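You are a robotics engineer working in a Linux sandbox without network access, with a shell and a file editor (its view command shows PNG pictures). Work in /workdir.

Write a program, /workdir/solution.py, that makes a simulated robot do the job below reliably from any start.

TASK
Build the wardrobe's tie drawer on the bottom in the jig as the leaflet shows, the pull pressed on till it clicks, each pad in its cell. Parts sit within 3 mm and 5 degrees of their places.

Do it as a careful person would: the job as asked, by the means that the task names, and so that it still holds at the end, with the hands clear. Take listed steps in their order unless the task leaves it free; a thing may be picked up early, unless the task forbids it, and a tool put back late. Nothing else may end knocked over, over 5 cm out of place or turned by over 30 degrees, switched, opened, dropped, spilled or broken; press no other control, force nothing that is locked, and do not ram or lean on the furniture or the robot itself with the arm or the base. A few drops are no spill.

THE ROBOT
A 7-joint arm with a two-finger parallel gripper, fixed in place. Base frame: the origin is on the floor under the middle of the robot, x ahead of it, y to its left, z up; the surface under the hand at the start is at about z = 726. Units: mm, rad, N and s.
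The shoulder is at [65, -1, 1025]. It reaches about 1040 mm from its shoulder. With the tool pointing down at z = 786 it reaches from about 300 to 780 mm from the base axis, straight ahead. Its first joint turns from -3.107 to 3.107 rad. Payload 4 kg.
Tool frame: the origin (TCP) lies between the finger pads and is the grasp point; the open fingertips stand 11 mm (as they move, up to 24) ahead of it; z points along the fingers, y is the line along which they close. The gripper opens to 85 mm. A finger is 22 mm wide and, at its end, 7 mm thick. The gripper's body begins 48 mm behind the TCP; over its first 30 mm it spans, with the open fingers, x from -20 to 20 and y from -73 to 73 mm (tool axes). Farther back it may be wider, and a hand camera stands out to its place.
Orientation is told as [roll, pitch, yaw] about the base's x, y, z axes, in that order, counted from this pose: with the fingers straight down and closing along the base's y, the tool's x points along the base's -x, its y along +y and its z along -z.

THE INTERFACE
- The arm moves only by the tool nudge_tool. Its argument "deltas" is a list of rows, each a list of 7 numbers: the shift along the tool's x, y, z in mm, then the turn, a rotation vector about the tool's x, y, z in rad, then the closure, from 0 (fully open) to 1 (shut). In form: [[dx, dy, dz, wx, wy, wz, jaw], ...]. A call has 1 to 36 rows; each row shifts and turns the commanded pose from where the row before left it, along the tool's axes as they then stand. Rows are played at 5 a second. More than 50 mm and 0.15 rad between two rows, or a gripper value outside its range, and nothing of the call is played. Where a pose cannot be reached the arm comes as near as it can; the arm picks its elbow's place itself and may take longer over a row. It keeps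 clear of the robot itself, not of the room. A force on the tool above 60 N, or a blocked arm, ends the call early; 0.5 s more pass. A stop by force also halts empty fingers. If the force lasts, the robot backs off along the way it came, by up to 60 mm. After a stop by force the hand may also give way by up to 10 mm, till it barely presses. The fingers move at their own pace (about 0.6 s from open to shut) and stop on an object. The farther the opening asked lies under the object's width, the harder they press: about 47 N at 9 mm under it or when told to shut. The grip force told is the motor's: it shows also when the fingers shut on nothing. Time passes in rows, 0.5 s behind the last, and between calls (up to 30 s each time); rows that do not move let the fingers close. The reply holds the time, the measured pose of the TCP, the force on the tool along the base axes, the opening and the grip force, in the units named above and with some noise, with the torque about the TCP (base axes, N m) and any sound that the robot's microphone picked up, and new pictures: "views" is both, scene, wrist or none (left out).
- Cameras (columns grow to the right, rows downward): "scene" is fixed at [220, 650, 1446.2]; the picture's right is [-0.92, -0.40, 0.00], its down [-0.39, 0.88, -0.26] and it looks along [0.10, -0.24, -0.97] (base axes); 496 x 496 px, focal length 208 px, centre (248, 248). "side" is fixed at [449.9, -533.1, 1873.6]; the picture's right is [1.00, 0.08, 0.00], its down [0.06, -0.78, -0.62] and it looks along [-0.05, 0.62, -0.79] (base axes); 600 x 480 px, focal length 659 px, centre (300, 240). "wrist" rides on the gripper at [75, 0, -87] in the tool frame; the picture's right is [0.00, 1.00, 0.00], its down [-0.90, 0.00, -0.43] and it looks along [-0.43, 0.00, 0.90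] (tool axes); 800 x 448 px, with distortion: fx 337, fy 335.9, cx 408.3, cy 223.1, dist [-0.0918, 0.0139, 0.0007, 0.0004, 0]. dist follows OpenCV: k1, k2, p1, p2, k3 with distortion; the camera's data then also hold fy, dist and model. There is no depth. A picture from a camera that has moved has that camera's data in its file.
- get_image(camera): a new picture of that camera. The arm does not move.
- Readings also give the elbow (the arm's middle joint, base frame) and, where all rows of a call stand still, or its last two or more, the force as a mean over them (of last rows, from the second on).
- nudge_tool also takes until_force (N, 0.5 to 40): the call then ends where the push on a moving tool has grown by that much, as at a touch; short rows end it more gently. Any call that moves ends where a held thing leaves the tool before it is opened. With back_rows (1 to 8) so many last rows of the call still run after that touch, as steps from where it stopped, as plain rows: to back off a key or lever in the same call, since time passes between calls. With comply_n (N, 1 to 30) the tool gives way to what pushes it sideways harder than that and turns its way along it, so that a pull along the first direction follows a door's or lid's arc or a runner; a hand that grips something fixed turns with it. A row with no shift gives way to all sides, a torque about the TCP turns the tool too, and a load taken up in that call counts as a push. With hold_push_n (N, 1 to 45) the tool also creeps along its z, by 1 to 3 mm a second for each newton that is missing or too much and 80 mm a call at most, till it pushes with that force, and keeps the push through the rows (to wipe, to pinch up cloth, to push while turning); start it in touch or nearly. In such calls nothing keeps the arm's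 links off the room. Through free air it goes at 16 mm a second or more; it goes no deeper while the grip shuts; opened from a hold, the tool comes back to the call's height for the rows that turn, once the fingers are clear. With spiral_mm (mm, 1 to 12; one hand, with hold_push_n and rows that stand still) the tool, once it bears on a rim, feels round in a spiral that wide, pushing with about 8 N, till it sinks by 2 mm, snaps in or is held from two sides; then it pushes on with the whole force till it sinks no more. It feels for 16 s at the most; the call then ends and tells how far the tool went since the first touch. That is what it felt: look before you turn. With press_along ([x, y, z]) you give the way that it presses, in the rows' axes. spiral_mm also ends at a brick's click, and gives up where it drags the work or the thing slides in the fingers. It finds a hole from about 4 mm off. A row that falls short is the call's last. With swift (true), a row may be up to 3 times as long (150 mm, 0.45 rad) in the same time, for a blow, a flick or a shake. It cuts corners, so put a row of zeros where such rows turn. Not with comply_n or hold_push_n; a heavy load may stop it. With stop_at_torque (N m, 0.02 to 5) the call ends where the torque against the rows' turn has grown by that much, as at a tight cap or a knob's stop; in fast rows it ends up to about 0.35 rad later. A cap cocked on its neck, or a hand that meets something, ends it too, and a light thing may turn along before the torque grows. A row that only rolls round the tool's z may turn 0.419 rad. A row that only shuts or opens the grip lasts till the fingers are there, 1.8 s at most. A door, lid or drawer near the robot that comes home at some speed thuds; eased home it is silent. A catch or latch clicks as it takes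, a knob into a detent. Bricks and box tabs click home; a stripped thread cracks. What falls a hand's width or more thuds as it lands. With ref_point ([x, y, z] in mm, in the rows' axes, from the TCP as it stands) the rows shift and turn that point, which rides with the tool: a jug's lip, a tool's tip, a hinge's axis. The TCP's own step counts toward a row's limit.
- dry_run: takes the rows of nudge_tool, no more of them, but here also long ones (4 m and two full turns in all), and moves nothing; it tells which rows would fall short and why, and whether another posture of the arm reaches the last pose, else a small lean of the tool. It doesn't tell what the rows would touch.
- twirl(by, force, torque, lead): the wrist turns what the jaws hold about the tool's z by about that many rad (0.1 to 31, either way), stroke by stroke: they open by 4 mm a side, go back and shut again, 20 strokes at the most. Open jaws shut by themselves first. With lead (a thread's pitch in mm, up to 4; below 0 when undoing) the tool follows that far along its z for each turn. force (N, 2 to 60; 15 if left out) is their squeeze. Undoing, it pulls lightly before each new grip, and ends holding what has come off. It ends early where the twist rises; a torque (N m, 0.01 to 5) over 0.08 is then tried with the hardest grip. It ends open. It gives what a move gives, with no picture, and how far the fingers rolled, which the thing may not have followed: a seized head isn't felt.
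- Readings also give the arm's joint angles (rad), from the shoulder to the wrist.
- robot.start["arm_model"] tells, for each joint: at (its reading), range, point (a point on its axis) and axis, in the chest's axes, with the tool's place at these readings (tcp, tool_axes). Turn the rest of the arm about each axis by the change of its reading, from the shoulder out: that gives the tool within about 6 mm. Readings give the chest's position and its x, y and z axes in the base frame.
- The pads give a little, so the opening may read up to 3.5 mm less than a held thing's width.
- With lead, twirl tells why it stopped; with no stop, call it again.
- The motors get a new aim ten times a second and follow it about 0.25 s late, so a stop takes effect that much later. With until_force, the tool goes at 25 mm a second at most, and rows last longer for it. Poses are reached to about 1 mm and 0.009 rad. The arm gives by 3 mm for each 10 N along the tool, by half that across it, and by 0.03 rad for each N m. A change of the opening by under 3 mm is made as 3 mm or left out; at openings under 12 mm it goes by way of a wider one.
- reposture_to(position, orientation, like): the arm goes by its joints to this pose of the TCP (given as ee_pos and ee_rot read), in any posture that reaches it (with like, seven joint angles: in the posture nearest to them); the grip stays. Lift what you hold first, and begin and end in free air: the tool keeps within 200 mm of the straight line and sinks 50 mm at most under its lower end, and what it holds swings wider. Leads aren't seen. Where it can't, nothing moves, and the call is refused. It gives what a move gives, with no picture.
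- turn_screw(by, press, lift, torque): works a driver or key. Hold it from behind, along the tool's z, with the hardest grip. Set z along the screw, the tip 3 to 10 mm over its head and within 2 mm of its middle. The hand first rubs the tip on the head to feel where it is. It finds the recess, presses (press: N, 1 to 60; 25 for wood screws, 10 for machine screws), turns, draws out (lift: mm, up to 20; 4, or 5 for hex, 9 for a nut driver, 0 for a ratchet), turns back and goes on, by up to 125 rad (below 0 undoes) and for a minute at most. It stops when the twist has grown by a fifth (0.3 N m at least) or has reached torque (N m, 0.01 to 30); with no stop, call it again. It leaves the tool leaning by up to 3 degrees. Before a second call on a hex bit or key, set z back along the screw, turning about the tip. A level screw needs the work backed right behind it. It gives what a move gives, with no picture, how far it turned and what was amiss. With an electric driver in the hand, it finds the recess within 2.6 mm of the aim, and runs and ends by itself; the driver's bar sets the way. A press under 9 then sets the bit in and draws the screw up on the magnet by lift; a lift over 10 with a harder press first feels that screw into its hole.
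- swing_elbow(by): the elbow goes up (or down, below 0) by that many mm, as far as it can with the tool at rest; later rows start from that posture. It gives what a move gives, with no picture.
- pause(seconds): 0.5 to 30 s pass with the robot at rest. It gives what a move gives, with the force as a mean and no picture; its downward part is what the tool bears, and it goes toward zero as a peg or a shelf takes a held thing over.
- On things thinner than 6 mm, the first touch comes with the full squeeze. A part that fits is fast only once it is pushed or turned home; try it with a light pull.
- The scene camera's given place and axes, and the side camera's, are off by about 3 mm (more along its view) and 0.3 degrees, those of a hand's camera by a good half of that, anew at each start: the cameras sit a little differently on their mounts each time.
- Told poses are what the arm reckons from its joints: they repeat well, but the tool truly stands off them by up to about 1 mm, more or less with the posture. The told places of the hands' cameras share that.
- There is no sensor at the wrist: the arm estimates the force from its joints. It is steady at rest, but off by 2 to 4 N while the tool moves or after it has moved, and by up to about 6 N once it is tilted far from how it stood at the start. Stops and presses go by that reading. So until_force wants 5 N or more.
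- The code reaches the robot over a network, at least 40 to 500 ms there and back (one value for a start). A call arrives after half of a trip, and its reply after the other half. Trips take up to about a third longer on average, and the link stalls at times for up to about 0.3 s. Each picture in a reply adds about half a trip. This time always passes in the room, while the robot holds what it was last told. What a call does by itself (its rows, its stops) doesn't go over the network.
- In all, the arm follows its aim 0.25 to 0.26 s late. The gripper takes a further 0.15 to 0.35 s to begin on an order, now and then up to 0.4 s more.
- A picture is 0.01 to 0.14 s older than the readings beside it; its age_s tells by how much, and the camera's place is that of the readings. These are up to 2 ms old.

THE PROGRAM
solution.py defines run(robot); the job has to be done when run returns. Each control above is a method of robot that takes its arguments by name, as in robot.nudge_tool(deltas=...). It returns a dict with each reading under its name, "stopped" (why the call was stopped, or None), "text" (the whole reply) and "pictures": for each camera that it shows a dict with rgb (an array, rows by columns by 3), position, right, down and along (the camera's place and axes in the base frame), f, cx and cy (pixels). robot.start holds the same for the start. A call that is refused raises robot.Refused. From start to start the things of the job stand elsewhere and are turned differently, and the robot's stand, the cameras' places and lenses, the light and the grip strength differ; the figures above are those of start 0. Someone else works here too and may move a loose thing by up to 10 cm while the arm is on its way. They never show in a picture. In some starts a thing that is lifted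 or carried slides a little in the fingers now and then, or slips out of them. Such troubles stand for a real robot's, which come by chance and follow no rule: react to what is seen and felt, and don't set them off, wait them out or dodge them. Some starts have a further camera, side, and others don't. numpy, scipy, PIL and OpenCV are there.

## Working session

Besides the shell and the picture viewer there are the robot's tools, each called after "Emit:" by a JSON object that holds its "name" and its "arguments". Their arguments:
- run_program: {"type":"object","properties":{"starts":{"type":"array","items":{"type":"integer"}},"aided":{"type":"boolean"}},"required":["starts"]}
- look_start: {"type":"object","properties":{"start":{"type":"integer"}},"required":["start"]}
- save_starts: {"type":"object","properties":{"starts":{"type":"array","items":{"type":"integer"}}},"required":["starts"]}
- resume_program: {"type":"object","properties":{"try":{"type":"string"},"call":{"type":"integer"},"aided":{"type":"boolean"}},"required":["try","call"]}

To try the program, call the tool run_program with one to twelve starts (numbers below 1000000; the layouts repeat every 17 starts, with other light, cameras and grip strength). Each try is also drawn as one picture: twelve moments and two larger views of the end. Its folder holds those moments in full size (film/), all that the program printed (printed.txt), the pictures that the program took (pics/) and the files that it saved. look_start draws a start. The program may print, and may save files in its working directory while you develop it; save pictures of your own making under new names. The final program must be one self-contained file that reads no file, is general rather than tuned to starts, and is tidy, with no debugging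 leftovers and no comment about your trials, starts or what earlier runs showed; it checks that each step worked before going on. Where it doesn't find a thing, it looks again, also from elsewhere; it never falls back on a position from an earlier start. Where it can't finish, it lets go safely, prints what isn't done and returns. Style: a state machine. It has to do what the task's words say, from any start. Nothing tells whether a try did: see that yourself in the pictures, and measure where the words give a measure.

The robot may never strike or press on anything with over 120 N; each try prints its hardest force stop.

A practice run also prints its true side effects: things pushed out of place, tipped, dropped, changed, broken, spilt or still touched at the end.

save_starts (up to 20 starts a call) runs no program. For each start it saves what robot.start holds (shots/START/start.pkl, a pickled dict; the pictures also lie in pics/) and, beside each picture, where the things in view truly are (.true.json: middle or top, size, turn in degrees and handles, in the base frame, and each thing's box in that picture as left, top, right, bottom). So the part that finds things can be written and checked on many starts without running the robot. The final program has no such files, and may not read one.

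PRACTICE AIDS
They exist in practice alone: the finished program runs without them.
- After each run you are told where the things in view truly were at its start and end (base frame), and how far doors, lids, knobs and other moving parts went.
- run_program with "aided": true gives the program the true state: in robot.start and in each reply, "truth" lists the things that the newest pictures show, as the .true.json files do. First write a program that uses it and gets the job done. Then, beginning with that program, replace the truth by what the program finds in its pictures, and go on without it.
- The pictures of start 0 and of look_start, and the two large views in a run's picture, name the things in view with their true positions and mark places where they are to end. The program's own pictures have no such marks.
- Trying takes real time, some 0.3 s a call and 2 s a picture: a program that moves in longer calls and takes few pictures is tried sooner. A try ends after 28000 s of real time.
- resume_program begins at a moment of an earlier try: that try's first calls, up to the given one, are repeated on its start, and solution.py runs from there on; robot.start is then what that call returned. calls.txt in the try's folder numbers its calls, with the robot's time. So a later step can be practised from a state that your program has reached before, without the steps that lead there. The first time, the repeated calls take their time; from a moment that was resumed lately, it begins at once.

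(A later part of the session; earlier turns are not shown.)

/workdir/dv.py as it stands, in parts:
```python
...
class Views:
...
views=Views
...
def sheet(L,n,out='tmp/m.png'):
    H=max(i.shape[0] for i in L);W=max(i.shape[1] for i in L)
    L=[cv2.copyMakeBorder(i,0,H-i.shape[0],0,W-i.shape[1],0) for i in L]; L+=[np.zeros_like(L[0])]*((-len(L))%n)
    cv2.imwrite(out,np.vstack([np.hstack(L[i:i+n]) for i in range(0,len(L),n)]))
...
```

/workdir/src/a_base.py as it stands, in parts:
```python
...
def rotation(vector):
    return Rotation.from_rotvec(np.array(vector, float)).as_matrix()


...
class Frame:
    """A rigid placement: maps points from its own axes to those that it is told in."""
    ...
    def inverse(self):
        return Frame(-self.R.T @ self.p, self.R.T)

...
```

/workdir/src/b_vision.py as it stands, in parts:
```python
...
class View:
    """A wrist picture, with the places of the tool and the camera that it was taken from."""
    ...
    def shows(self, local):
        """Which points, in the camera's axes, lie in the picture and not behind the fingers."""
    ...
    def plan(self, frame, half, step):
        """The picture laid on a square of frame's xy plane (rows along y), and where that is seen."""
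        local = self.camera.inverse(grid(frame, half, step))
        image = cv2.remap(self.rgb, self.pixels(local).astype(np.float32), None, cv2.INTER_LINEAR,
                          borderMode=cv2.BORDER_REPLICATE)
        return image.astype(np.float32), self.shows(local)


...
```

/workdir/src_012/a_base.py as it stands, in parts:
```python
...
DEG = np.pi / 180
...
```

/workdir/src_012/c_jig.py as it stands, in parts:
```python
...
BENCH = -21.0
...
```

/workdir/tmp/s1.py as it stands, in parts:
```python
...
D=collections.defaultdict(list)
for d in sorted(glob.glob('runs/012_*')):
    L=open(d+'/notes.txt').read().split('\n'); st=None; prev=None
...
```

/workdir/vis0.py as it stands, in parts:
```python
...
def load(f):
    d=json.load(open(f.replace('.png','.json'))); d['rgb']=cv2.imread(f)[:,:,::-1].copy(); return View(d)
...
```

```bash
cd /workdir; cat src/e_job.py
```

```text
# ---------------------------------------------------------------- the job

CLEARANCE = 74.0    # things are carried this high, over the drawer and the racks
AISLE = 130.0       # up to this y the hand is clear of the leaflets however it is turned
LOOKOUTS = [(480, 200), (480, -150), (250, 450), (200, -450)]       # base frame
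SURVEY = [(-200, 150), (120, 190), (380, 220), (430, -30), (200, -120), (-250, -100), (-450, 60)]
CALIBRATION = [((-140, 30, 190), 0), ((-160, -30, 240), 0), ((-40, 110, 170), -90), ((40, 130, 230), -90),
               ((140, 30, 190), 180), ((160, -30, 240), 180)]
PECKS = [(0, 0, 0), (0, 0.8, -0.8), (0, -0.8, 0.8), (1.5, 0, 0), (-1.5, 0, 0), (0, 1.5, 1.5), (0, -1.5, -1.5)]


class Job:
    """The state machine: each state is a method that returns the next one."""

    def __init__(self, robot):
        self.arm = Arm(robot)
        self.todo, self.built = kit(), []
        self.grip = None        # the tool in the axes of the part, as chosen
        self.held = None        # the part in the tool's axes, while it is held
        self.seen = None        # the same, as the last picture in the fingers had it
        self.target = None      # where the held part is to go
        self.room = None        # what stands around the part that is to be picked
        self.survey = SURVEY
        self.troubles = self.pecks = 0

    def run(self):
        state = self.find_jig
        while state:
            NOTE('##', state.__name__, self.todo and self.part.name)
            try:
                state = state()
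            except (Trouble, self.arm.robot.Refused) as trouble:
                print(f"{self.part.name}: {trouble}")
                NOTE('TROUBLE', trouble)
                self.troubles += 1
                state = self.recover if self.troubles < 12 else None
        print("Not done:", ", ".join(part.name for part in self.todo)) if self.todo else print("The drawer is built.")

    # ------------------------------------------------------------ helpers

    @property
    def part(self):
        return self.todo[0]

    def blocks(self):
        """The other parts whose places are known."""
        others = [part.block for part in self.built + self.todo[1:] if part.pose]
        return [block for block in others if not (self.part.pose and block.covers(self.part.pose.p, 0))]

    def passing(self, tool, held):
        """The tool raised, if need be, so that it and what it holds pass over the work."""
        lowest = tool(UP * 25)[2] if held is None else (tool @ held)(self.part.foot)[2]
        return raised(tool, max(0, CLEARANCE - lowest))

    def route(self, goal):
        """Waypoints to goal that lead over the work and keep out of the leaflets."""
        start, end = (self.passing(pose, self.held) for pose in (self.arm.aim, goal))
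        if np.linalg.norm((goal.p - start.p)[:2]) < 15 and abs(wrap(goal.yaw - start.yaw)) < 0.2:
            return [goal]
        aisle = [Frame((pose.p[0], min(pose.p[1], AISLE), pose.p[2]), pose.R) for pose in (start, end)]
        return [start, aisle[0], *self.arm.detour(*aisle), aisle[1], end, goal]

    def look_at(self, point, distance):
        """A picture from as nearly above the point as the arm and the leaflets allow, or None."""
        yaw = self.arm.easy_yaw(point)
        for tilt in np.array([25, 15, 35, 5, 45, -5, 55]) * DEG:
            slant = tilt - 25 * DEG
            tool = viewpoint(point + distance * (UP * np.cos(slant) + heading(yaw) * np.sin(slant)), yaw, tilt)
            if self.arm.reaches(tool) and Room([]).overlap(tool, 85, 0).max() < -20:
                return self.arm.look(*self.route(tool), gap=85)
        return None

    def overview(self):
        return self.look_at(np.array([0, -30, 0]), 280)

    def landing(self, held):
        """The handiest way to put the part home as it is held: its cost, placement and fall."""
        part, room, ways = self.part, Room([part.block for part in self.built]), [(np.inf, None, 0)]
        for home in part.alike(part.home):
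            tool = home @ held.inverse
            fall = max(0, room.overlap(tool, part.size[1] + 6, 1).max() + 1.5) if isinstance(part, Pad) else 0
            if self.arm.reaches(tool, self.passing(tool, held)):
                ways.append((fall / 4 + self.arm.strain(tool), home, fall))
        return min(ways, key=lambda way: way[0])

    def fitted(self, home):
        """Home, shifted as the parts that it joins are shifted from theirs."""
        shifts = np.zeros((2, 3))
        for shift, point in zip(shifts, home([(-self.part.joint, 0, 0), (self.part.joint, 0, 0)])):
            for mate in self.built:
                if mate.block.covers(point, 3):
                    shift += home.R.T @ (mate.pose(mate.home.inverse(point)) - point)
        NOTE('mates', shifts.round(2).tolist())
        return self.offset(home, shifts[:, 0].mean(), *(shifts[:, 1] - self.part.outward))

    def offset(self, pose, along, first, second):
        """Pose shifted lengthwise, and sideways at the part's first and second joint."""
        return pose @ Frame.level(along, (first + second) / 2, 0, (second - first) / (2 * self.part.joint))

    def watch(self, view):
        """Follows the part if it has slid in the fingers; gripped in its middle, it slides straight down."""
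        before = view.tool @ self.seen
        change = before.inverse @ (self.part.follow(view, before) or before)
        if abs(change.p[2]) > 1.8 or abs(change.R[2, 0]) > 1.3 * DEG:
            if not self.part.grip_at and abs(change.R[2, 0]) < 1.3 * DEG:
                change = Frame(change.p * UP)
            NOTE('SLID', fmt(change))
            self.held, self.seen = self.held @ change, self.seen @ change

    def holding(self):
        return self.arm.reply["grasp_force"] > 2 and -5 < self.arm.opening - self.part.size[1] < 2.5

    def let_go(self, gap):
        self.arm.grip(gap)
        self.held = None
        self.arm.go(raised(self.arm.aim, 30), stride=15)

    def touch_top(self, point, yaw):
        """Sets the shut fingertips on a point."""
        tool = tool_frame(point + UP * fingertip(0), yaw)
        self.arm.go(*self.route(raised(tool, 12)), gap=0, rest=2)
        self.arm.lower(tool.p[2] - 5, 6, stride=3)

    # ------------------------------------------------------------ states

    def find_jig(self):
        arm = self.arm
        arm.go(at_height(arm.aim, max(arm.aim.p[2], 1090)), gap=85)
        for x, y in LOOKOUTS:
            arm.reposture(viewpoint((x, y, 1170), np.arctan2(y, x) + np.pi, 15 * DEG))
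            jig = find_jig(arm.look())
            if jig:
                arm.work_in(jig)
                return self.calibrate
        return None

    def calibrate(self):
        arm = self.arm
        poses = [viewpoint(eye, yaw * DEG) for eye, yaw in CALIBRATION]
        jig, eye, share = calibrate([arm.look(pose) for pose in poses if arm.reaches(pose)] + [self.overview()], arm.eye)
        NOTE('jig', fmt(arm.work @ jig), fmt(arm.eye.inverse @ eye), share)
        if share < 0.6:
            return None
        arm.work_in(jig)
        arm.eye = eye
        return self.next_part

    def next_part(self):
        if not self.todo:
            return self.finish
        self.troubles = self.pecks = 0
        self.room = Room(self.blocks())
        return self.approach if self.part.pose else self.search

    def search(self):
        """Looks where the part was last seen, then round the bench from where the last search ended."""
        part = self.part
        for spot in ([tuple(part.pose.p[:2])] if part.pose else []) + self.survey:
            if spot in self.survey:
                self.survey = [*self.survey[self.survey.index(spot):], *self.survey[:self.survey.index(spot)]]
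            view = self.look_at(np.array([*spot, BENCH]), 290)
            guesses = [guess for guess in part.search(view) if np.isfinite(ground(guess.p))] if view else []
            for guess in sorted(guesses, key=lambda guess: np.linalg.norm(guess.p[:2] - spot)):
                close = self.look_at(guess.p, 240)
                for again in part.search(close) if close else []:
                    part.pose = np.linalg.norm(again.p - guess.p) < 60 and part.measure(close, again)
                    if part.pose:
                        self.room = Room(self.blocks(), close, part.block)
                        return self.approach
        part.pose = None
        self.troubles += 3
        raise Trouble("it is nowhere to be seen")

    def approach(self):
        """Brings the open hand over the part, for the best grip, and looks whether it is still there."""
        arm, part, ways = self.arm, self.part, []
        for grip in part.grips():
            tool = part.pose @ grip
            if arm.reaches(tool, self.passing(tool, grip.inverse), raised(tool, 60)):
                crowding = max(self.room.overlap(Frame(tool.p + shift, tool.R), part.gap, 1).max()
                               for shift in ((0, 0, 0), (0, 0, 60), (0, -40, 60)))
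                ways.append((3 * max(0, crowding) + arm.strain(tool) + self.landing(grip.inverse)[0], grip))
        cost, grip = min(ways, key=lambda way: way[0], default=(np.inf, None))
        NOTE('grips', sorted(round(float(way[0]), 1) for way in ways)[:5], fmt(part.pose))
        if np.isinf(cost):
            raise Trouble("it cannot be reached")
        tool = part.pose @ grip
        pose = part.measure(arm.look(*self.route(raised(tool, 60)), gap=part.gap), part.pose)
        if pose is None:
            return self.search
        turned = abs(wrap(pose.yaw - part.pose.yaw)) > 0.5
        part.pose, self.grip = pose, grip
        if turned:
            self.grip = Frame(R=spin(round(wrap(tool.yaw - (pose @ grip).yaw) / (np.pi / 2)) * np.pi / 2)) @ grip
        return self.grasp

    def grasp(self):
        arm, part = self.arm, self.part
        tool = part.pose @ self.grip
        arm.go(raised(tool, part.depth + 8), stride=20)
        if not arm.lower(tool.p[2], 10) and arm.tool.p[2] > tool.p[2] + 3:
            raise Trouble("the fingers met something")
        arm.grip(part.squeeze)
        view = arm.look()
        if not self.holding():
            raise Trouble("the fingers did not get it")
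        rest = view.tool @ self.grip.inverse
        rest = Frame.level(*rest.p[:2], part.pose.p[2], rest.yaw)
        rest = rest @ Frame(rest.inverse(part.pose.p) * np.abs(rest.R.T @ view.tool.R[:, 0]).round() * [1, 1, 0])
        if not isinstance(part, Pad):
            fit, shares = part.fit(view, rest, (1, 0.5, 0.1, 0, 0, 0.3), (5, 3, 2))
            NOTE('gripped', fmt(rest.inverse @ fit), shares.round(2))
            rest = fit if shares.min() > 0.5 else rest
            NOTE('channel', isinstance(part, Pull) and part.channel_side(view, rest))
            if isinstance(part, Pull) and part.channel_side(view, rest) < 0:
                about = Frame(R=spin(np.pi))
                rest, part.pose, self.grip = rest @ about, part.pose @ about, about @ self.grip
            self.seen = view.tool.inverse @ (part.follow(view, rest) or rest)
            roll = (self.grip @ view.tool.inverse @ rest).R[2, 1]
            self.seen, rest = self.seen.moved([0, 0, 0, -roll, 0, 0]), rest.moved([0, 0, 0, -roll, 0, 0])
        self.held = view.tool.inverse @ rest
        NOTE('held', fmt(self.grip @ self.held))
        arm.go(raised(arm.aim, 24), stride=8)
        return self.lay_pad if isinstance(part, Pad) else self.check_grip

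    def check_grip(self):
        """Holds the part over the felt, against which it shows well, and measures how it sits."""
        arm, part = self.arm, self.part
        home = self.landing(self.held)[1]
        if home is None:
            raise Trouble("it cannot be put home from this grip")
        self.target = self.fitted(home)
        tool = self.passing(home @ self.grip, self.held)
        tool.p[:2] += 25 * heading(yaw_and_lean(tool.R)[0])[:2] - home.p[:2] / 4
        view = arm.look(*self.route(tool))
        if not self.holding():
            raise Trouble("it slipped out of the fingers")
        self.watch(view)
        fit, shares = part.fit(view, view.tool @ self.held, (0.1, 0.5, 0, 0, 0, 0.3), (3, 2))
        NOTE('checked', fmt((view.tool @ self.held).inverse @ fit), shares.round(2), fmt(self.grip @ self.held))
        if shares[1] > 0.5:
            self.held = view.tool.inverse @ fit
        if abs((self.grip @ self.held).R[2, 0]) > 8 * DEG:
            raise Trouble("it has tilted in the fingers")
        arm.go(self.passing(self.target @ self.held.inverse, self.held))
        return self.enter

    def enter(self):
        """Feels the part into its joints. Where it catches it is wiggled, or else lifted for another go."""
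        arm, part = self.arm, self.part
        tool = self.offset(self.target, *PECK(self)) @ self.held.inverse
        over = raised(tool, part.entry[0] + 6)
        arm.go(over, stride=15)
        arm.settle(over, self.held(part.foot))
        NOTE('lined', fmt(self.target.inverse @ arm.tool @ self.held @ Frame(part.foot)))
        free, wiggles = arm.give, [1.6, 2.4, 2.0]
        while arm.aim.p[2] > tool.p[2] + part.entry[1] + 1:
            arm.move(raised(arm.aim, -2))
            while arm.caught(free):
                NOTE('CAUGHT', round(arm.aim.p[2] - tool.p[2], 1), (arm.give - free).round(2))
                if not wiggles:
                    arm.go(raised(over, 4), stride=6)
                    self.pecks += 1
                    if self.pecks % len(PECKS) == 0:
                        raise Trouble("it does not enter its joints")
                    return self.check_grip
                arm.wiggle(wiggles.pop(0), 1.2 if abs(arm.give[0] - free[0]) < 2.5 else 0)
        return self.press_pull if isinstance(part, Pull) else self.seat

    def seat(self):
        """Pushes the panel down until a firm push takes it no further."""
        arm, part = self.arm, self.part
        home = (self.target @ self.held.inverse).p[2]
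        arm.lower(home, 15, stride=5)
        for _ in range(6):
            if arm.press(28) < 1 or arm.tool.p[2] < home - 2:
                break
        NOTE('SEATED', fmt(self.target.inverse @ arm.tool @ self.held))
        if arm.tool.p[2] - home > min(part.entry[0] / 2, 10):
            self.pecks += 1
            raise Trouble("it does not go home")
        self.let_go(part.gap)
        return self.inspect

    def press_pull(self):
        """Presses the pull till it clicks: in the grip, then harder with the fingertips on its top."""
        arm, part = self.arm, self.part
        arm.clicked = False
        arm.lower((self.target @ self.held.inverse).p[2], 8, stride=3)
        arm.press(24)
        NOTE('SEATED', fmt(self.target.inverse @ arm.tool @ self.held), arm.clicked)
        part.pose = self.target
        self.let_go(part.gap)
        if not arm.clicked:
            self.touch_top(self.target((0, part.CHANNEL, 0)), yaw_and_lean(arm.aim.R)[0])
            for force in (30, 42, 52):
                if not arm.clicked:
                    arm.press(force)
            arm.go(raised(arm.aim, 30), stride=15)
        if not arm.clicked:
            raise Trouble("it does not click")
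        return self.inspect

    def lay_pad(self):
        """Lowers the pad into its cell as far as the fingers clear the walls, and lets it go."""
        arm, part = self.arm, self.part
        _, self.target, fall = self.landing(self.held)
        if self.target is None:
            raise Trouble("it cannot be put home from this grip")
        tool = self.target @ self.held.inverse
        view = arm.look(*self.route(self.passing(tool, self.held)))
        if not self.holding():
            raise Trouble("it slipped out of the fingers")
        part.follow(view, view.tool @ self.held)
        NOTE('fall', fall)
        if not arm.lower(tool.p[2] + fall, 7, stride=5):
            raise Trouble("it does not enter its cell")
        self.let_go(part.size[1] + 5)
        return self.inspect

    def inspect(self):
        """Looks whether the part sits in its place, and notes how."""
        arm, part = self.arm, self.part
        view = self.look_at(part.home.p, 200) if isinstance(part, Pad) else self.overview()
        part.home = min(part.alike(part.home), key=lambda home: abs(wrap(home.yaw - self.target.yaw)))
        for other in self.built[:4] * (len(self.built) < 6) + [part]:
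            fit, shares = other.fit(view, other.home, (1, 1, 0.1, 0, 0, 0.5) if isinstance(other, Panel) else (3, 3, 0.1, 0, 0, 3), (4, 3, 2))
            NOTE('HOME', other.name, fmt(other.home.inverse @ fit), shares.round(2))
            other.pose = fit if shares[1] > 0.4 else other.home
        self.built.append(self.todo.pop(0))
        return self.next_part

    def recover(self):
        """Puts a held part back where it came from, and looks for it afresh."""
        arm, part = self.arm, self.part
        arm.move(rest=1)
        NOTE('DROP', not self.holding() and self.held is not None and fmt(arm.tool @ self.held))
        if self.held is not None and self.holding():
            tool = part.pose @ self.held.inverse
            arm.go(self.passing(arm.aim, self.held), stride=6)
            arm.go(*self.route(raised(tool, 22)))
            arm.lower(tool.p[2] - 5, 8, stride=4)
            arm.press(10)
        self.let_go(max(part.gap, arm.opening))
        if self.troubles >= 6:
            return self.finish
        return self.approach if part.pose else self.search

    def finish(self):
        self.overview()
        return None


def run(robot):
    Job(robot).run()
```

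```bash
cd /workdir; cat an.py sc.py dv.py mock.py; cat tmp/p2.py; ls runs; ls runs/013_start38 runs/013_start38/film; ls start0/pics
```

```text
import sys,glob,re
run=sys.argv[1]; only=sys.argv[2:] 
for d in sorted(glob.glob(f'runs/{run}_*'),key=lambda d:int(d.split('start')[1])):
    if only and d.split('start')[1] not in only: continue
    if not glob.glob(d+'/notes.txt'): continue
    L=open(d+'/notes.txt').read().split('\n'); part=None; out='== %s %s '%(d.split('start')[1],'R' if 'True' in L[0] else '')
    for l in L:
        v=[float(x) for x in re.findall(r'-?\d+\.\d*',l)]
        if l.startswith('##'):
            p=' '.join(l.split()[2:])
            if p!=part: part=p; out+=' | '+''.join(w[0] for w in p.split()[:-1])+(p.split()[-1][:2] if p else '')+':'
        elif l.startswith('lined') and (abs(v[0])>.5 or abs(v[1])>.5 or abs(v[5])>.2): out+='[%.1f %.1f %.2f]'%(v[0],v[1],v[5])
        elif l.startswith('CAUGHT'): out+=' c%.0f:%.1f/%.1f'%tuple(v)
        elif l.startswith('PECK') and l.split()[1]!='0': out+=' P'
        elif l.startswith('SLID'): out+=' S(%.1f,%.1f,%.1f)'%(v[0],v[2],v[4])
        elif l.startswith('SEATED') and (abs(v[2])>1.5 or 'False' in l): out+=' =%.1f'%v[2]+(' noclick' if 'False' in l else '')
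        elif l.startswith('TROUBLE'): out+=' !'+('left' if 'left the' in l else l.split()[-1][:7])
        elif l.startswith('DROP') and v: out+='@(%.0f,%.0f,%.0f)'%tuple(v[:3])
        elif l.startswith('Traceback'): out+=' EXC'
    print(out[:900])
# score the last aided view of each try against the places
exec(open('dv.py').read().split("if __name__")[0])
def score(truth,verbose=False):
    b=[t for t in truth if t['name']=='drawer bottom'][0]
    return b
if __name__=='__main__':
  for d in sorted(glob.glob(f'runs/{sys.argv[1]}_*'),key=lambda d:int(d.split('start')[1])):
    if not glob.glob(d+'/views.pkl'): continue
    m=pickle.load(open(d+'/views.pkl','rb'))[-1]; W=Frame(*m['work']); T=m['truth']
    if not T: continue
    b=[t for t in T if t['name']=='drawer bottom'][0]; 
    B=Frame.level(*b['centre'][:2],b['foot_top_z'][1],W.yaw+wrap(b['yaw']*DEG-W.yaw,np.pi/2)); out=d.split('start')[1]+' jig(%.1f %.1f %.1f)'%(*(W.inverse@B).p[:2],(W.inverse@B).yaw/DEG)
    for p in kit():
        key=p.name.split()[-1]; key={'divider':' '.join(p.name.split()[-2:])}.get(key,key)
        C=[t for t in T if key in t['name']]
        if not C: out+=f' {p.name}:?'; continue
        P=[B.inverse@Frame.level(*t['centre'][:2],t['foot_top_z'][1],t['yaw']*DEG) for t in C]
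        q=min(P,key=lambda q:np.linalg.norm(q.p-p.home.p)); e=q.p-p.home.p; a=wrap(q.yaw-p.home.yaw,np.pi/2 if isinstance(p,Pad) or key=='side' else 2*np.pi/p.turns)/DEG
        if np.linalg.norm(e[:2])>1.8 or abs(e[2])>1.2 or abs(a)>2 or (isinstance(p,Pad) and len(sys.argv)>2): out+=' | '+''.join(w[0] for w in p.name.split()[:-1])+p.name.split()[-1][:2]+':%.1f %.1f %.1f %.1f°'%(*e,a)
    print(out)
import pickle,sys,glob
for f in 'a_base b_vision c_jig c_parts d_arm'.split(): exec(open(f'src/{f}.py').read())
np.set_printoptions(suppress=True,linewidth=170)
def fmt(f): return '(%.2f %.2f %.2f | %.2f %.2f %.2f)' % (*f.p, *(Rotation.from_matrix(f.R).as_rotvec() / DEG))
VERB=[0]
def NOTE(*a):
    if VERB[0]: print('     ',*a)
import json
class Views:
    def __init__(s,run):
        s.dir=glob.glob(f'runs/{run}*' if '_' not in run else f'runs/{run}')[0]; s.meta=pickle.load(open(s.dir+'/views.pkl','rb'))
        s.files={}
        for f in sorted(glob.glob(s.dir+'/pics/*_wrist.json')):
            j=json.load(open(f)); s.files[tuple(j['position']),tuple(j['down']),j.get('age_s')]=f[:-4]+'png'
    def __len__(s): return len(s.meta)
    def __getitem__(s,i):
        d=s.meta[i]; p=dict(d['pic']); p['rgb']=cv2.imread(s.files[tuple(p['position']),tuple(p['down']),p.get('age_s')])[:,:,::-1]
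        v=View(p,Frame(*d['tool']),Frame(*d['eye']),d['opening']); v.truth=d['truth']; v.work=Frame(*d['work']); v.clock=d['clock']; return v
views=Views
def old9(s):
    J,c,log=pickle.load(open(f'runs/009_start{s}/log.pkl','rb')); jig=Frame([*c[:2],741],J)
    T={t:Frame(r['ee_pos'],Rotation.from_euler('xyz',r['ee_rot']).as_matrix()@FINGERS_DOWN) for t,r,p in log}
    p=log[0][2]; u,_,vt=np.linalg.svd(np.array([p[k] for k in ('right','down','along')]).T); eye=Frame(CAMERA_IN_TOOL,T[log[0][0]].R.T@u@vt)
    mk=lambda: {t:View(p,jig.inverse@T[t],eye,r['opening']) for t,r,p in log}
    V=mk(); j,eye,_=calibrate([V[k] for k in ('c0','c1','c2','c3')],eye); jig=jig@j
    truth={(x['name'],tuple(x['centre'])):(x['name'],jig.inverse(x['centre']),x['yaw']-jig.yaw/DEG) for t,r,p in log for x in r['truth']}
    return mk(),jig,eye,list(truth.values())
def draw(v,pts=(),crop=None,sc=1,label=''):
    im=v.rgb[:,:,::-1].astype(np.uint8).copy(); x0,y0,x1,y1=crop or (0,0,800,448)
    im=cv2.resize(im[y0:y1,x0:x1],None,fx=sc,fy=sc,interpolation=cv2.INTER_CUBIC if sc>=1 else cv2.INTER_AREA)
    for P,col in zip(pts,[(0,255,0),(0,0,255),(255,0,0),(255,0,255),(0,255,255),(255,255,0)]*3):
        for u in v.pixels(v.camera.inverse(P)): cv2.circle(im,tuple(int(round(t)) for t in (u-[x0,y0]+.5)*sc-.5),1 if sc>1 else 0,col,-1)
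    cv2.putText(im,str(label),(4,14),0,.5,(0,255,255),1)
    return im
def sheet(L,n,out='tmp/m.png'):
    H=max(i.shape[0] for i in L);W=max(i.shape[1] for i in L)
    L=[cv2.copyMakeBorder(i,0,H-i.shape[0],0,W-i.shape[1],0) for i in L]; L+=[np.zeros_like(L[0])]*((-len(L))%n)
    cv2.imwrite(out,np.vstack([np.hstack(L[i:i+n]) for i in range(0,len(L),n)]))
if __name__=='__main__':
    V=views(sys.argv[1]); sheet([draw(V[int(k)],sc=float(sys.argv[3]),label=k) for k in sys.argv[4:]],int(sys.argv[2]))
import pickle,sys,json,glob,time
src=open('solution.py').read(); exec(src)
np.set_printoptions(suppress=True)
def mock(s):
    st=pickle.load(open(f'shots/{s}/start.pkl','rb')); K=Linkage(st)
    T=[]
    for f in glob.glob(f'shots/{s}/pics/*.true.json'):
        for t in json.load(open(f))['things']:
            if not any(t['centre']==u['centre'] for u in T): T.append(t)
    b=[t for t in T if t['name']=='long divider']; J=Frame.level(*np.mean([t['centre'][:2] for t in b],0),741,(b[0]['yaw']-90)*DEG).moved([-210,0,0,0,0,0])
    loose=[(t['name'],J.inverse@Frame.level(*t['centre'][:2],t['foot_top_z'][1],t['yaw']*DEG)) for t in T]
    class R:
        start=st; Refused=KeyError; t=0; short=0; n=0
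        pose=Frame(st['ee_pos'],Rotation.from_euler('xyz',st['ee_rot']).as_matrix()@FINGERS_DOWN); op=85
        def rep(r,force=0):
            d=dict(st); d.update(ee_pos=r.pose.p,ee_rot=Rotation.from_matrix(r.pose.R@FINGERS_DOWN).as_euler('xyz'),opening=r.op,grasp_force=force,text='',heard='snap',clock=r.t); return d
        def nudge_tool(r,deltas,views,**k):
            bad=0
            for d in deltas:
                assert np.linalg.norm(d[:3])<50 and np.linalg.norm(d[3:6])<.15
                r.pose=r.pose.moved(np.array(d[:6]))
                if any(d[:6]) and r.t>3 and K.posture(r.pose) is None: bad+=1
            if bad: print('   short',bad,job.todo and job.part.name,[n for n in NOTES if n.startswith('##')][-1].split()[1],(J.inverse@r.pose).p.round())
            r.t+=len(deltas)*.2+.8; r.op=85*(1-deltas[-1][6]); f=0; r.n+=views!='none'
            if job.todo and r.op<job.part.size[1]: r.op=job.part.size[1]; f=30
            return r.rep(f)
        def reposture_to(r,position,orientation,like):
            r.pose=Frame(position,Rotation.from_euler('xyz',orientation).as_matrix()@FINGERS_DOWN); r.t+=5; return r.rep()
    g=globals(); g['find_jig']=lambda v:J; g['calibrate']=lambda V,e:(Frame(),e,1)
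    def mine(p): return [(i,f) for i,(n,f) in enumerate(loose) if n.split()[-1] in p.name and np.isfinite(ground(f.p))]
    def search(p,v): return [f for i,f in mine(p) if v.shows(v.camera.inverse(f.p))]
    def measure(p,v,q):
        for i,f in mine(p):
            if np.linalg.norm(f.p[:2]-q.p[:2])<8:
                if v.camera.p[2]<190: loose.pop(i)
                return q
    for C in (Panel,Pull,Pad): C.search=search; C.measure=measure; C.follow=lambda p,v,q:q; C.fit=lambda p,v,q,*a:(q,np.ones(2))
    Arm.press=lambda a,f:0
    Room0=g.setdefault('Room0',Room); g['leaflet_height']=lambda y:BENCH+0*y; g['Room']=lambda b,v=None,t=None:Room0(b)
    r=R(); job=Job(r); job.run(); print(s,'time',round(r.t),'pics',r.n)
for s in map(int,sys.argv[1:]): mock(s)
exec(open('dv.py').read().split("if __name__")[0])
import collections
K=kit(); R=collections.defaultdict(list); L=[]
for s in (34,37,38,40,41,43):
    V=Views(f'013_start{s}'); N=open(f'runs/013_start{s}/notes.txt').read().split('\n'); seen=collections.Counter()
    for l in N:
        if l.startswith('##'): st=l.split()[1]; nm=' '.join(l.split()[2:])
        if l.startswith('  view') and ('pad' in nm or 'cush' in nm) and st in('search','approach','inspect','grasp'):
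            seen[st,nm]+=1
            if seen[st,nm]>4: continue
            k=int(l.split()[1]); v=V[k]; part=[p for p in K if p.name==nm][0]
            T=[v.work.inverse@Frame.level(*t['centre'][:2],t['foot_top_z'][1],t['yaw']*DEG) for t in v.truth if nm.split()[-1] in t['name']]
            if not T: continue
            P=min(T,key=lambda q:np.linalg.norm(v.pixels(v.camera.inverse(q.p))-[400,200]))
            if np.linalg.norm(v.pixels(v.camera.inverse(P.p))-[400,220])>70: continue
            P=at_height(P,part.size[2]+(0 if P.p[2]>20 else BENCH))
            Q,sh=part.fit(v,P.moved([1.5,-1.5,0,0,0,.03]),(4,4,.5,0,0,3),(12,6,3,2)); e=Q.p-P.p
            R[nm.split()[-1],st].append([*e,wrap(Q.yaw-P.yaw)/DEG,*sh])
            if (sh.min()<.6 and st!='grasp' or st=='inspect' and s in(34,41)) and len(L)<18:
                c=v.pixels(v.camera.inverse(P(-UP*10))); h=int(337/np.linalg.norm(v.camera.p-P.p)*42); x0=int(c[0]-h); y0=int(max(0,c[1]-h))
                L.append(np.vstack([draw(w,[],(x0,y0,x0+2*h,y0+2*h),200/(2*h),f'{s} {k} {sh.round(1)}') for w in (v,part.masked(v))]))
for k,r in R.items():
    r=np.array(r); print(k,len(r),'mean',r.mean(0).round(2),'sd',r.std(0).round(2)[:4],'max',np.abs(r).max(0).round(1)[:4],'minshare',r.min(0)[4:].round(2))
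sheet(L,7)
002_start4
003_start1
004_start1
005_start4
006_start4
007_start4
008_start4
009_start0
009_start12
009_start14
009_start15
009_start16
009_start2
009_start3
009_start5
009_start7
009_start9
010_start1
011_start1
012_start17
012_start19
012_start20
012_start21
012_start22
012_start23
012_start24
012_start26
012_start29
012_start31
012_start32
012_start33
013_start34
013_start35
013_start36
013_start37
013_start38
013_start39
013_start40
013_start41
013_start42
013_start43
013_start44
013_start45
runs/013_start38:
calls.txt
film
film.png
notes.txt
pics
printed.txt
solution.py
views.pkl

runs/013_start38/film:
00_0s.png
01_38s.png
02_62s.png
03_101s.png
04_146s.png
05_182s.png
06_255s.png
07_319s.png
08_440s.png
09_607s.png
10_675s.png
11_785s.png
000_scene.json
000_scene.png
000_side.json
000_side.png
000_wrist.json
000_wrist.png
```

View /workdir/start0/pics/000_side.png

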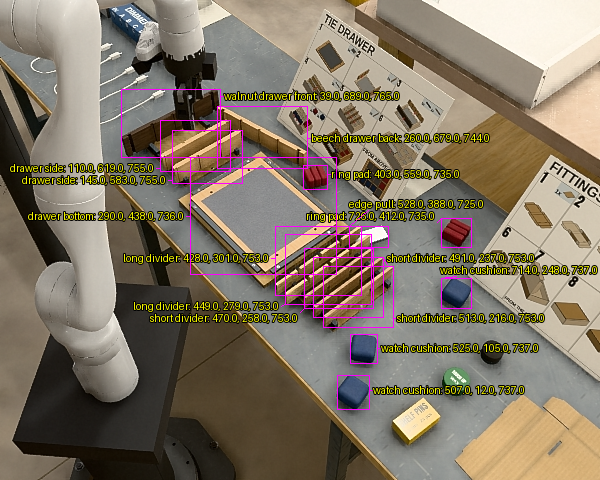

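```bash
cd /workdir; python an.py 013; grep -n "cushion\|ring pad" runs/013_start38/notes.txt | head -40; cat runs/013_start38/printed.txt
```

```text
== 34 R  | lsi:[-0.2 -1.4 -0.04] c3:2.7/-0.1 c3:2.6/-0.2 | rsi:[0.0 0.8 -0.67] | fr:[-1.3 -0.2 -0.08] | ba:[-1.1 -0.2 -0.00] | nldi:[-0.1 -0.9 -0.43] | fldi:[1.3 0.1 0.06] c44:1.4/-0.6 | lsdi:[-0.3 -0.8 0.63] c56:1.5/0.3 c55:1.2/0.5 c54:1.3/0.5 c52:1.5/0.5 P[-0.2 0.2 -0.42] =-1.6 | msdi:[0.3 -0.5 -0.39] | rsdi:[0.8 0.2 0.11] c44:2.4/-0.5 c43:2.6/-0.8 c41:2.3/-0.2 | pu:[1.1 0.1 0.03] =0.6 noclick | lwcu: | mwcu: | rwcu: | nrpa: !cell | frpa: | []:
== 35   | lsi: | rsi: | fr: c44:-1.0/-0.3 | ba: !place !seen !seen
== 37   | lsi: | rsi: | fr: | ba: c44:1.7/-0.2 | nldi: | fldi: | lsdi: | msdi: | rsdi: | pu: | lwcu: | mwcu: | rwcu: | nrpa: | frpa: !seen !seen
== 38 R  | lsi:[-0.1 1.6 0.11] | rsi:[1.8 0.2 0.05] c5:2.9/0.0 c5:2.9/-0.2 | fr: !left@(-353,-1,79)[-1.9 -0.1 -0.03] c46:1.5/-0.4 c43:2.6/-0.5 c43:1.7/-0.1 c42:2.0/-0.1 S(0.9,0.3,2.9) P[-0.0 -0.3 -0.40] c42:1.4/0.4 | ba:[-1.2 -0.3 0.11] c50:1.6/-0.5 =7.5 | nldi:[-0.1 1.5 0.07] c44:1.6/-0.5 c41:1.9/-0.6 | fldi:[1.3 0.0 -0.08] c42:2.5/-0.5 | lsdi:[-0.2 0.6 0.38] c46:1.2/-0.5 c45:2.2/-0.6 | msdi:[-0.2 -0.5 0.22] | rsdi:[-1.0 -0.1 -0.08] | pu: S(-0.2,-4.2,-0.2)[-0.0 0.1 0.42] c5:3.0/-0.3 c5:3.0/-0.3 =2.1 noclick | lwcu: !left@(-88,-61,109) | mwcu: !cell !cell !cell !cell !cell !left@(115,-97,110)
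== 40   | lsi: | rsi: | fr: | ba: c42:0.3/0.4 | nldi: | fldi: c42:1.6/-0.6 | lsdi: | msdi: | rsdi: | pu: =1.5 noclick | lwcu: | mwcu: | rwcu: | nrpa: !cell | frpa: | []:
== 41   | lsi: | rsi: | fr: | ba: | nldi: | fldi: | lsdi: | msdi: | rsdi: | pu: =2.5 noclick | lwcu: | mwcu: | rwcu: | nrpa: | frpa: !somethi | []:
== 43   | lsi: | rsi: | fr: | ba: =3.3 | nldi: | fldi: | lsdi: | msdi: | rsdi: | pu: | lwcu: | mwcu: | rwcu: | nrpa: !cell | frpa: !left@(79,130,104) !cell | []:
737:## next_part left watch cushion
738:## search left watch cushion
751:## approach left watch cushion
756:## grasp left watch cushion
764:## lay_pad left watch cushion
767:## recover left watch cushion
772:## approach left watch cushion
777:## search left watch cushion
783:## approach left watch cushion
788:## grasp left watch cushion
796:## lay_pad left watch cushion
804:## inspect left watch cushion
807:HOME left watch cushion (0.55 0.02 0.01 | -0.00 -0.00 -0.38) [0.5  0.96]
808:## next_part middle watch cushion
809:## search middle watch cushion
817:## approach middle watch cushion
822:## grasp middle watch cushion
830:## lay_pad middle watch cushion
837:## recover middle watch cushion
847:## approach middle watch cushion
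852:## grasp middle watch cushion
860:## lay_pad middle watch cushion
867:## recover middle watch cushion
877:## approach middle watch cushion
882:## grasp middle watch cushion
890:## lay_pad middle watch cushion
897:## recover middle watch cushion
907:## approach middle watch cushion
912:## grasp middle watch cushion
920:## lay_pad middle watch cushion
927:## recover middle watch cushion
937:## approach middle watch cushion
942:## grasp middle watch cushion
950:## lay_pad middle watch cushion
957:## recover middle watch cushion
963:## recover middle watch cushion
968:## finish middle watch cushion
front: the hand was stopped on its way (stopped in row 3: the held thing left the tool; the commanded pose is now the measured one)
left watch cushion: the hand was stopped on its way (stopped in row 18: the held thing left the tool; the commanded pose is now the measured one)
middle watch cushion: it does not enter its cell
middle watch cushion: it does not enter its cell
middle watch cushion: it does not enter its cell
middle watch cushion: it does not enter its cell
middle watch cushion: it does not enter its cell
middle watch cushion: the hand was stopped on its way (stopped in row 5: the held thing left the tool; the commanded pose is now the measured one)
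Not done: middle watch cushion, right watch cushion, near ring pad, far ring pad
```

View /workdir/runs/013_start41/film.png

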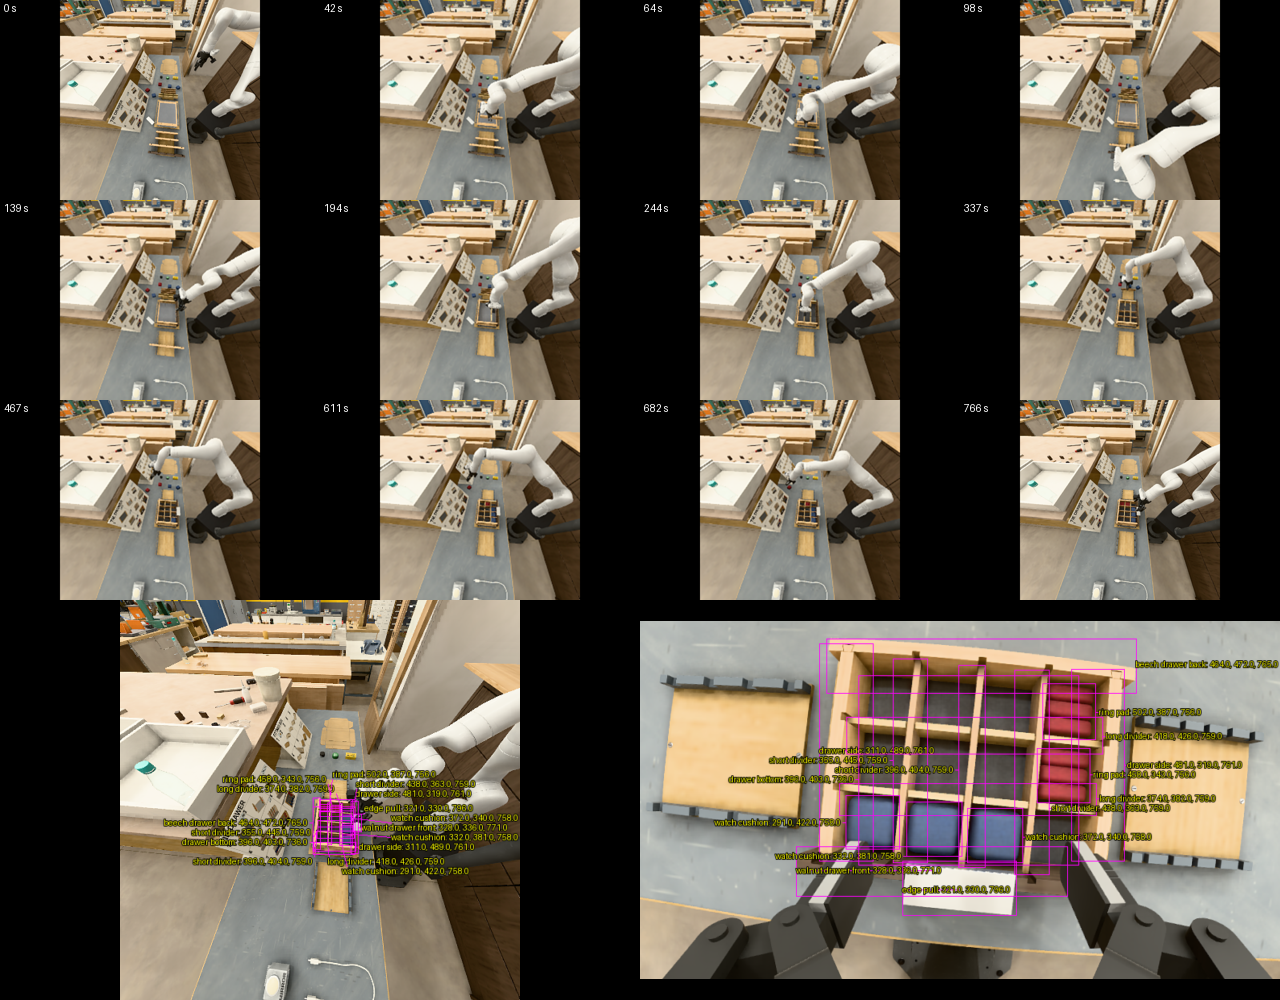

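```bash
cd /workdir; ls shots; ls tmp | head -100; python - <<'E'
import json,glob
j=json.load(open('shots/0/pics/000_side.true.json')); print(j.keys()); 
for t in j['things']: print(t)
E
```

```text
0
1
10
11
12
13
14
15
16
2
3
4
5
6
7
8
9
a.png
b.png
c.png
d.png
h004.npy
m.png
p1.py
p2.py
s1.py
s2.py
s3.py
s4.py
s5.py
s6.py
scene_a.png
scene_b.png
side_a.png
side_b.png
wr_a.png
wr_b.png
dict_keys(['time_s', 'things'])
{'name': 'drawer side', 'centre': [145.0, 583.0, 755.0], 'size': [12.0, 192.0, 55.0], 'yaw': -45.0, 'tilt': 0, 'foot_top_z': [728.0, 783.0], 'box': [172, 130, 242, 183]}
{'name': 'drawer side', 'centre': [110.0, 619.0, 755.0], 'size': [12.0, 192.0, 55.0], 'yaw': 135.0, 'tilt': 0, 'foot_top_z': [728.0, 783.0], 'box': [160, 120, 230, 171]}
{'name': 'beech drawer back', 'centre': [260.0, 679.0, 744.0], 'size': [276.0, 12.0, 48.0], 'yaw': 147.0, 'tilt': 0, 'foot_top_z': [720.0, 768.0], 'box': [217, 106, 307, 168]}
{'name': 'walnut drawer front', 'centre': [39.0, 689.0, 765.0], 'size': [276.0, 12.0, 60.0], 'yaw': -135.0, 'tilt': 0, 'foot_top_z': [735.0, 795.0], 'box': [121, 89, 220, 157]}
{'name': 'long divider', 'centre': [428.0, 301.0, 753.0], 'size': [235.0, 6.0, 36.0], 'yaw': 45.0, 'tilt': 0, 'foot_top_z': [735.0, 771.0], 'box': [275, 226, 361, 295]}
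{'name': 'long divider', 'centre': [449.0, 279.0, 753.0], 'size': [235.0, 6.0, 36.0], 'yaw': 45.0, 'tilt': 0, 'foot_top_z': [735.0, 771.0], 'box': [285, 234, 371, 304]}
{'name': 'short divider', 'centre': [470.0, 258.0, 753.0], 'size': [187.0, 6.0, 36.0], 'yaw': 45.0, 'tilt': 0, 'foot_top_z': [735.0, 771.0], 'box': [304, 248, 373, 308]}
{'name': 'short divider', 'centre': [491.0, 237.0, 753.0], 'size': [187.0, 6.0, 36.0], 'yaw': 45.0, 'tilt': 0, 'foot_top_z': [735.0, 771.0], 'box': [313, 257, 383, 317]}
{'name': 'short divider', 'centre': [513.0, 216.0, 753.0], 'size': [187.0, 6.0, 36.0], 'yaw': 45.0, 'tilt': 0, 'foot_top_z': [735.0, 771.0], 'box': [323, 266, 393, 327]}
{'name': 'watch cushion', 'centre': [507.0, 12.0, 737.0], 'size': [48.0, 48.0, 34.0], 'yaw': -122.0, 'tilt': 0, 'foot_top_z': [720.0, 754.0], 'box': [337, 375, 369, 409]}
{'name': 'watch cushion', 'centre': [525.0, 105.0, 737.0], 'size': [48.0, 48.0, 34.0], 'yaw': -6.0, 'tilt': 0, 'foot_top_z': [720.0, 754.0], 'box': [350, 334, 377, 363]}
{'name': 'watch cushion', 'centre': [714.0, 248.0, 737.0], 'size': [48.0, 48.0, 34.0], 'yaw': -123.0, 'tilt': 0, 'foot_top_z': [720.0, 754.0], 'box': [441, 278, 471, 308]}
{'name': 'ring pad', 'centre': [726.0, 412.0, 735.0], 'size': [48.0, 48.0, 30.0], 'yaw': 148.0, 'tilt': 0, 'foot_top_z': [720.0, 750.0], 'box': [441, 218, 471, 247]}
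{'name': 'ring pad', 'centre': [403.0, 559.0, 735.0], 'size': [48.0, 48.0, 30.0], 'yaw': 112.0, 'tilt': 0, 'foot_top_z': [720.0, 750.0], 'box': [303, 165, 327, 189]}
{'name': 'edge pull', 'centre': [528.0, 388.0, 725.0], 'size': [90.0, 34.0, 11.0], 'yaw': -153.0, 'tilt': 0, 'foot_top_z': [720.0, 731.0], 'box': [349, 226, 388, 247]}
{'name': 'drawer bottom', 'centre': [290.0, 438.0, 736.0], 'size': [276.0, 204.0, 9.0], 'yaw': -45.0, 'tilt': 0, 'foot_top_z': [732.0, 741.0], 'box': [190, 157, 336, 274]}
```

```bash
cd /workdir; cat > tmp/lf.py <<'E'
exec(open('dv.py').read().split("if __name__")[0])
# rectify the leaflet in views of several layouts
L=[]
for d in sorted(glob.glob('runs/012_*')+glob.glob('runs/013_*'),key=lambda d:int(d.split('start')[1])%17):
    if not glob.glob(d+'/views.pkl'): continue
    V=Views(d.split('/')[1]); s=int(d.split('start')[1])
    best=None
    F=Frame((0,228+60,BENCH+110),rotation([63*DEG,0,0]))
    for i in range(8,len(V)):
        m=V.meta[i]; cam=Frame(*m['tool'])@Frame(*m['eye']); v=View(dict(m['pic'],rgb=np.zeros((448,800,3))),Frame(*m['tool']),Frame(*m['eye']),85)
        P=F(np.array([[x,y,0] for x in range(-150,151,50) for y in (-100,-70,-40,0)],float))
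        sc=v.shows(v.camera.inverse(P)).mean()-np.linalg.norm(cam.p-F.p)/3000
        if best is None or sc>best[0]: best=(sc,i)
    v=V[best[1]]; im,_=v.plan(F,230,1.3); im=im[::-1][120:-50,:,::-1].astype(np.uint8).copy(); cv2.putText(im,f'{s%17}',(4,14),0,.5,(0,255,255),1); L.append(im)
sheet(L,4)
E
python tmp/lf.py
```

```text
(no output)
```

View /workdir/tmp/m.png

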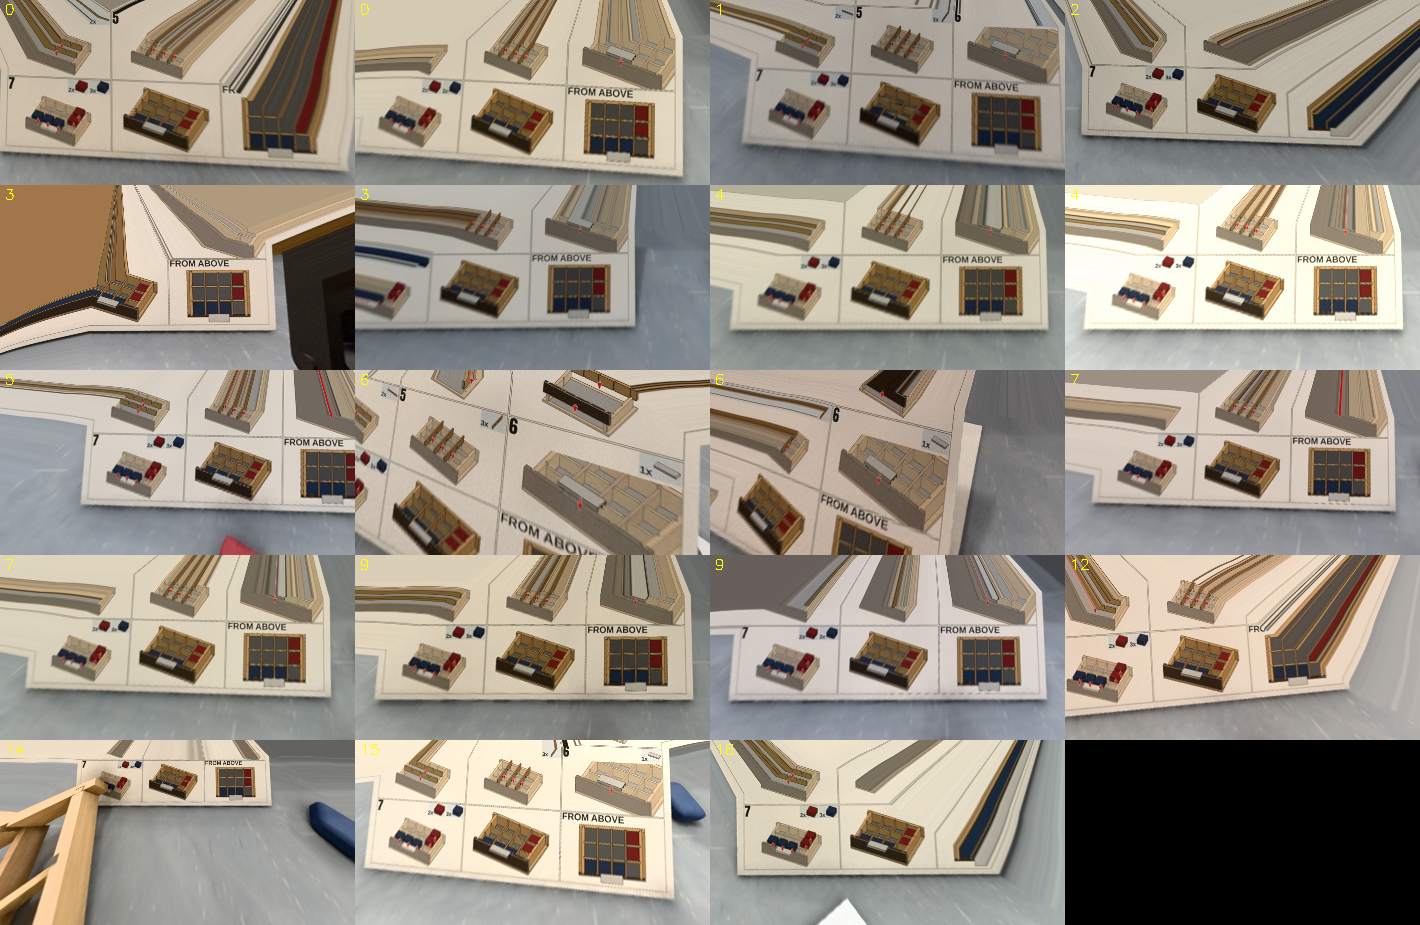

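```bash
cd /workdir; for d in runs/012_* runs/013_*; do echo "$d lifts=$(grep -c '^## grasp' $d/notes.txt 2>/dev/null) left=$(grep -c 'left the tool' $d/printed.txt) slid=$(grep -c '^SLID' $d/notes.txt 2>/dev/null) :: $(grep -h 'left the tool\|slipped' $d/printed.txt | cut -d: -f1 | tr '\n' ',') $(grep -h '^SLID' $d/notes.txt 2>/dev/null| cut -c5-40 | tr '\n' ' ')"; done; sed -n 756,772p runs/013_start38/notes.txt | cut -c1-230; head -30 runs/013_start45/calls.txt | cut -c1-200
```

```text
runs/012_start17 lifts=6 left=0 slid=0 ::  
runs/012_start19 lifts=13 left=0 slid=0 ::  
runs/012_start20 lifts=17 left=0 slid=0 ::  
runs/012_start21 lifts=13 left=1 slid=0 :: back,pull, 
runs/012_start22 lifts=11 left=0 slid=0 ::  
runs/012_start23 lifts=2 left=1 slid=0 :: left side, 
runs/012_start24 lifts=16 left=2 slid=0 :: front,left short divider, 
runs/012_start26 lifts=13 left=1 slid=0 :: pull, 
runs/012_start29 lifts=14 left=1 slid=0 :: left short divider, 
runs/012_start31 lifts=12 left=0 slid=0 ::  
runs/012_start32 lifts=4 left=0 slid=0 ::  
runs/012_start33 lifts=14 left=0 slid=0 ::  
runs/013_start34 lifts=16 left=0 slid=0 ::  
runs/013_start35 lifts=4 left=0 slid=0 ::  
runs/013_start36 lifts= left=0 slid= ::  
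runs/013_start37 lifts=14 left=0 slid=0 ::  
runs/013_start38 lifts=18 left=3 slid=2 :: front,left watch cushion,middle watch cushion,  (0.88 -0.12 0.30 | -0.00 2.90 0.33)  (-0.24 0.07 -4.24 | -0.00 -0.19 -0. 
runs/013_start39 lifts= left=1 slid= :: middle watch cushion, 
runs/013_start40 lifts=16 left=0 slid=0 ::  
runs/013_start41 lifts=16 left=0 slid=0 ::  
runs/013_start42 lifts= left=0 slid= ::  
runs/013_start43 lifts=18 left=1 slid=0 :: far ring pad, 
runs/013_start44 lifts= left=0 slid= ::  
runs/013_start45 lifts= left=1 slid= :: right short divider, 
## grasp left watch cushion
  t=588.1 [ 480.7 -116.6   41.6] yaw -119.1 [-0.1  0.3] off [-0.1 -0.4 -0.4] F [ 0. -0.  1.] M [ 0.04  0.06 -0.01] op 61.2 0.1  
  t=589.8 [ 480.1 -116.1   20.8] yaw -119.1 [-0.1  0.3] off [-0.8  0.1 -0.2] F [ 1. -1.  2.] M [0.19 0.19 0.13] op 61.2 0.0 {'until_force': 10} 
  t=591.2 [ 480.5 -116.2   21.7] yaw -119.1 [-0.  0.] off [-0.4 -0.1  0.7] F [ 1. -1.  1.] M [ 0.14  0.24 -0.03] op 48.0 24.6  
  t=592.2 [ 480.4 -116.3   21.5] yaw -119.1 [-0.  0.] off [-0.4 -0.1  0.5] F [ 1. -1.  1.] M [ 0.13  0.24 -0.02] op 48.0 24.9  
  view 59
held (0.00 0.33 -0.47 | 0.00 -0.00 -0.00)
  t=593.8 [ 479.9 -116.5   44.9] yaw -119.1 [-0.  0.] off [-1.  -0.3 -0.1] F [ 2. -1. -1.] M [ 0.09  0.43 -0.19] op 48.0 24.1  
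## lay_pad left watch cushion
  t=598.0 [-87.8 -61.5 117.7] yaw -90.5 [-0.1 -0.1] off [-0.   0.9  0.7] F [ 3. -1.  0.] M [ 0.13  0.52 -0.02] op 42.0 0.0  stopped in row 18: the held thing left the tool; the commanded pose is now the measured one stopped in row
TROUBLE the hand was stopped on its way (stopped in row 18: the held thing left the tool; the commanded pose is now the measured one)
## recover left watch cushion
  t=599.2 [-87.8 -61.5 117.7] yaw -90.5 [-0.1 -0.1] off [0. 0. 0.] F [ 4. -0.  0.] M [ 0.11  0.62 -0.04] op 42.0 0.0  
DROP (-87.77 -61.16 108.74 | -0.12 -0.11 -0.49)
  t=600.6 [-87.8 -61.5 117.8] yaw -90.5 [-0.1 -0.1] off [0.  0.  0.1] F [ 4. -0.  0.] M [ 0.08  0.61 -0.03] op 61.2 0.1  
  t=601.8 [-87.8 -61.5 148.3] yaw -90.5 [-0.1 -0.1] off [0.  0.  0.6] F [1. 0. 0.] M [ 0.03  0.18 -0.08] op 61.2 0.0  
## approach left watch cushionhead: cannot open 'runs/013_start45/calls.txt' for reading: No such file or directory
```

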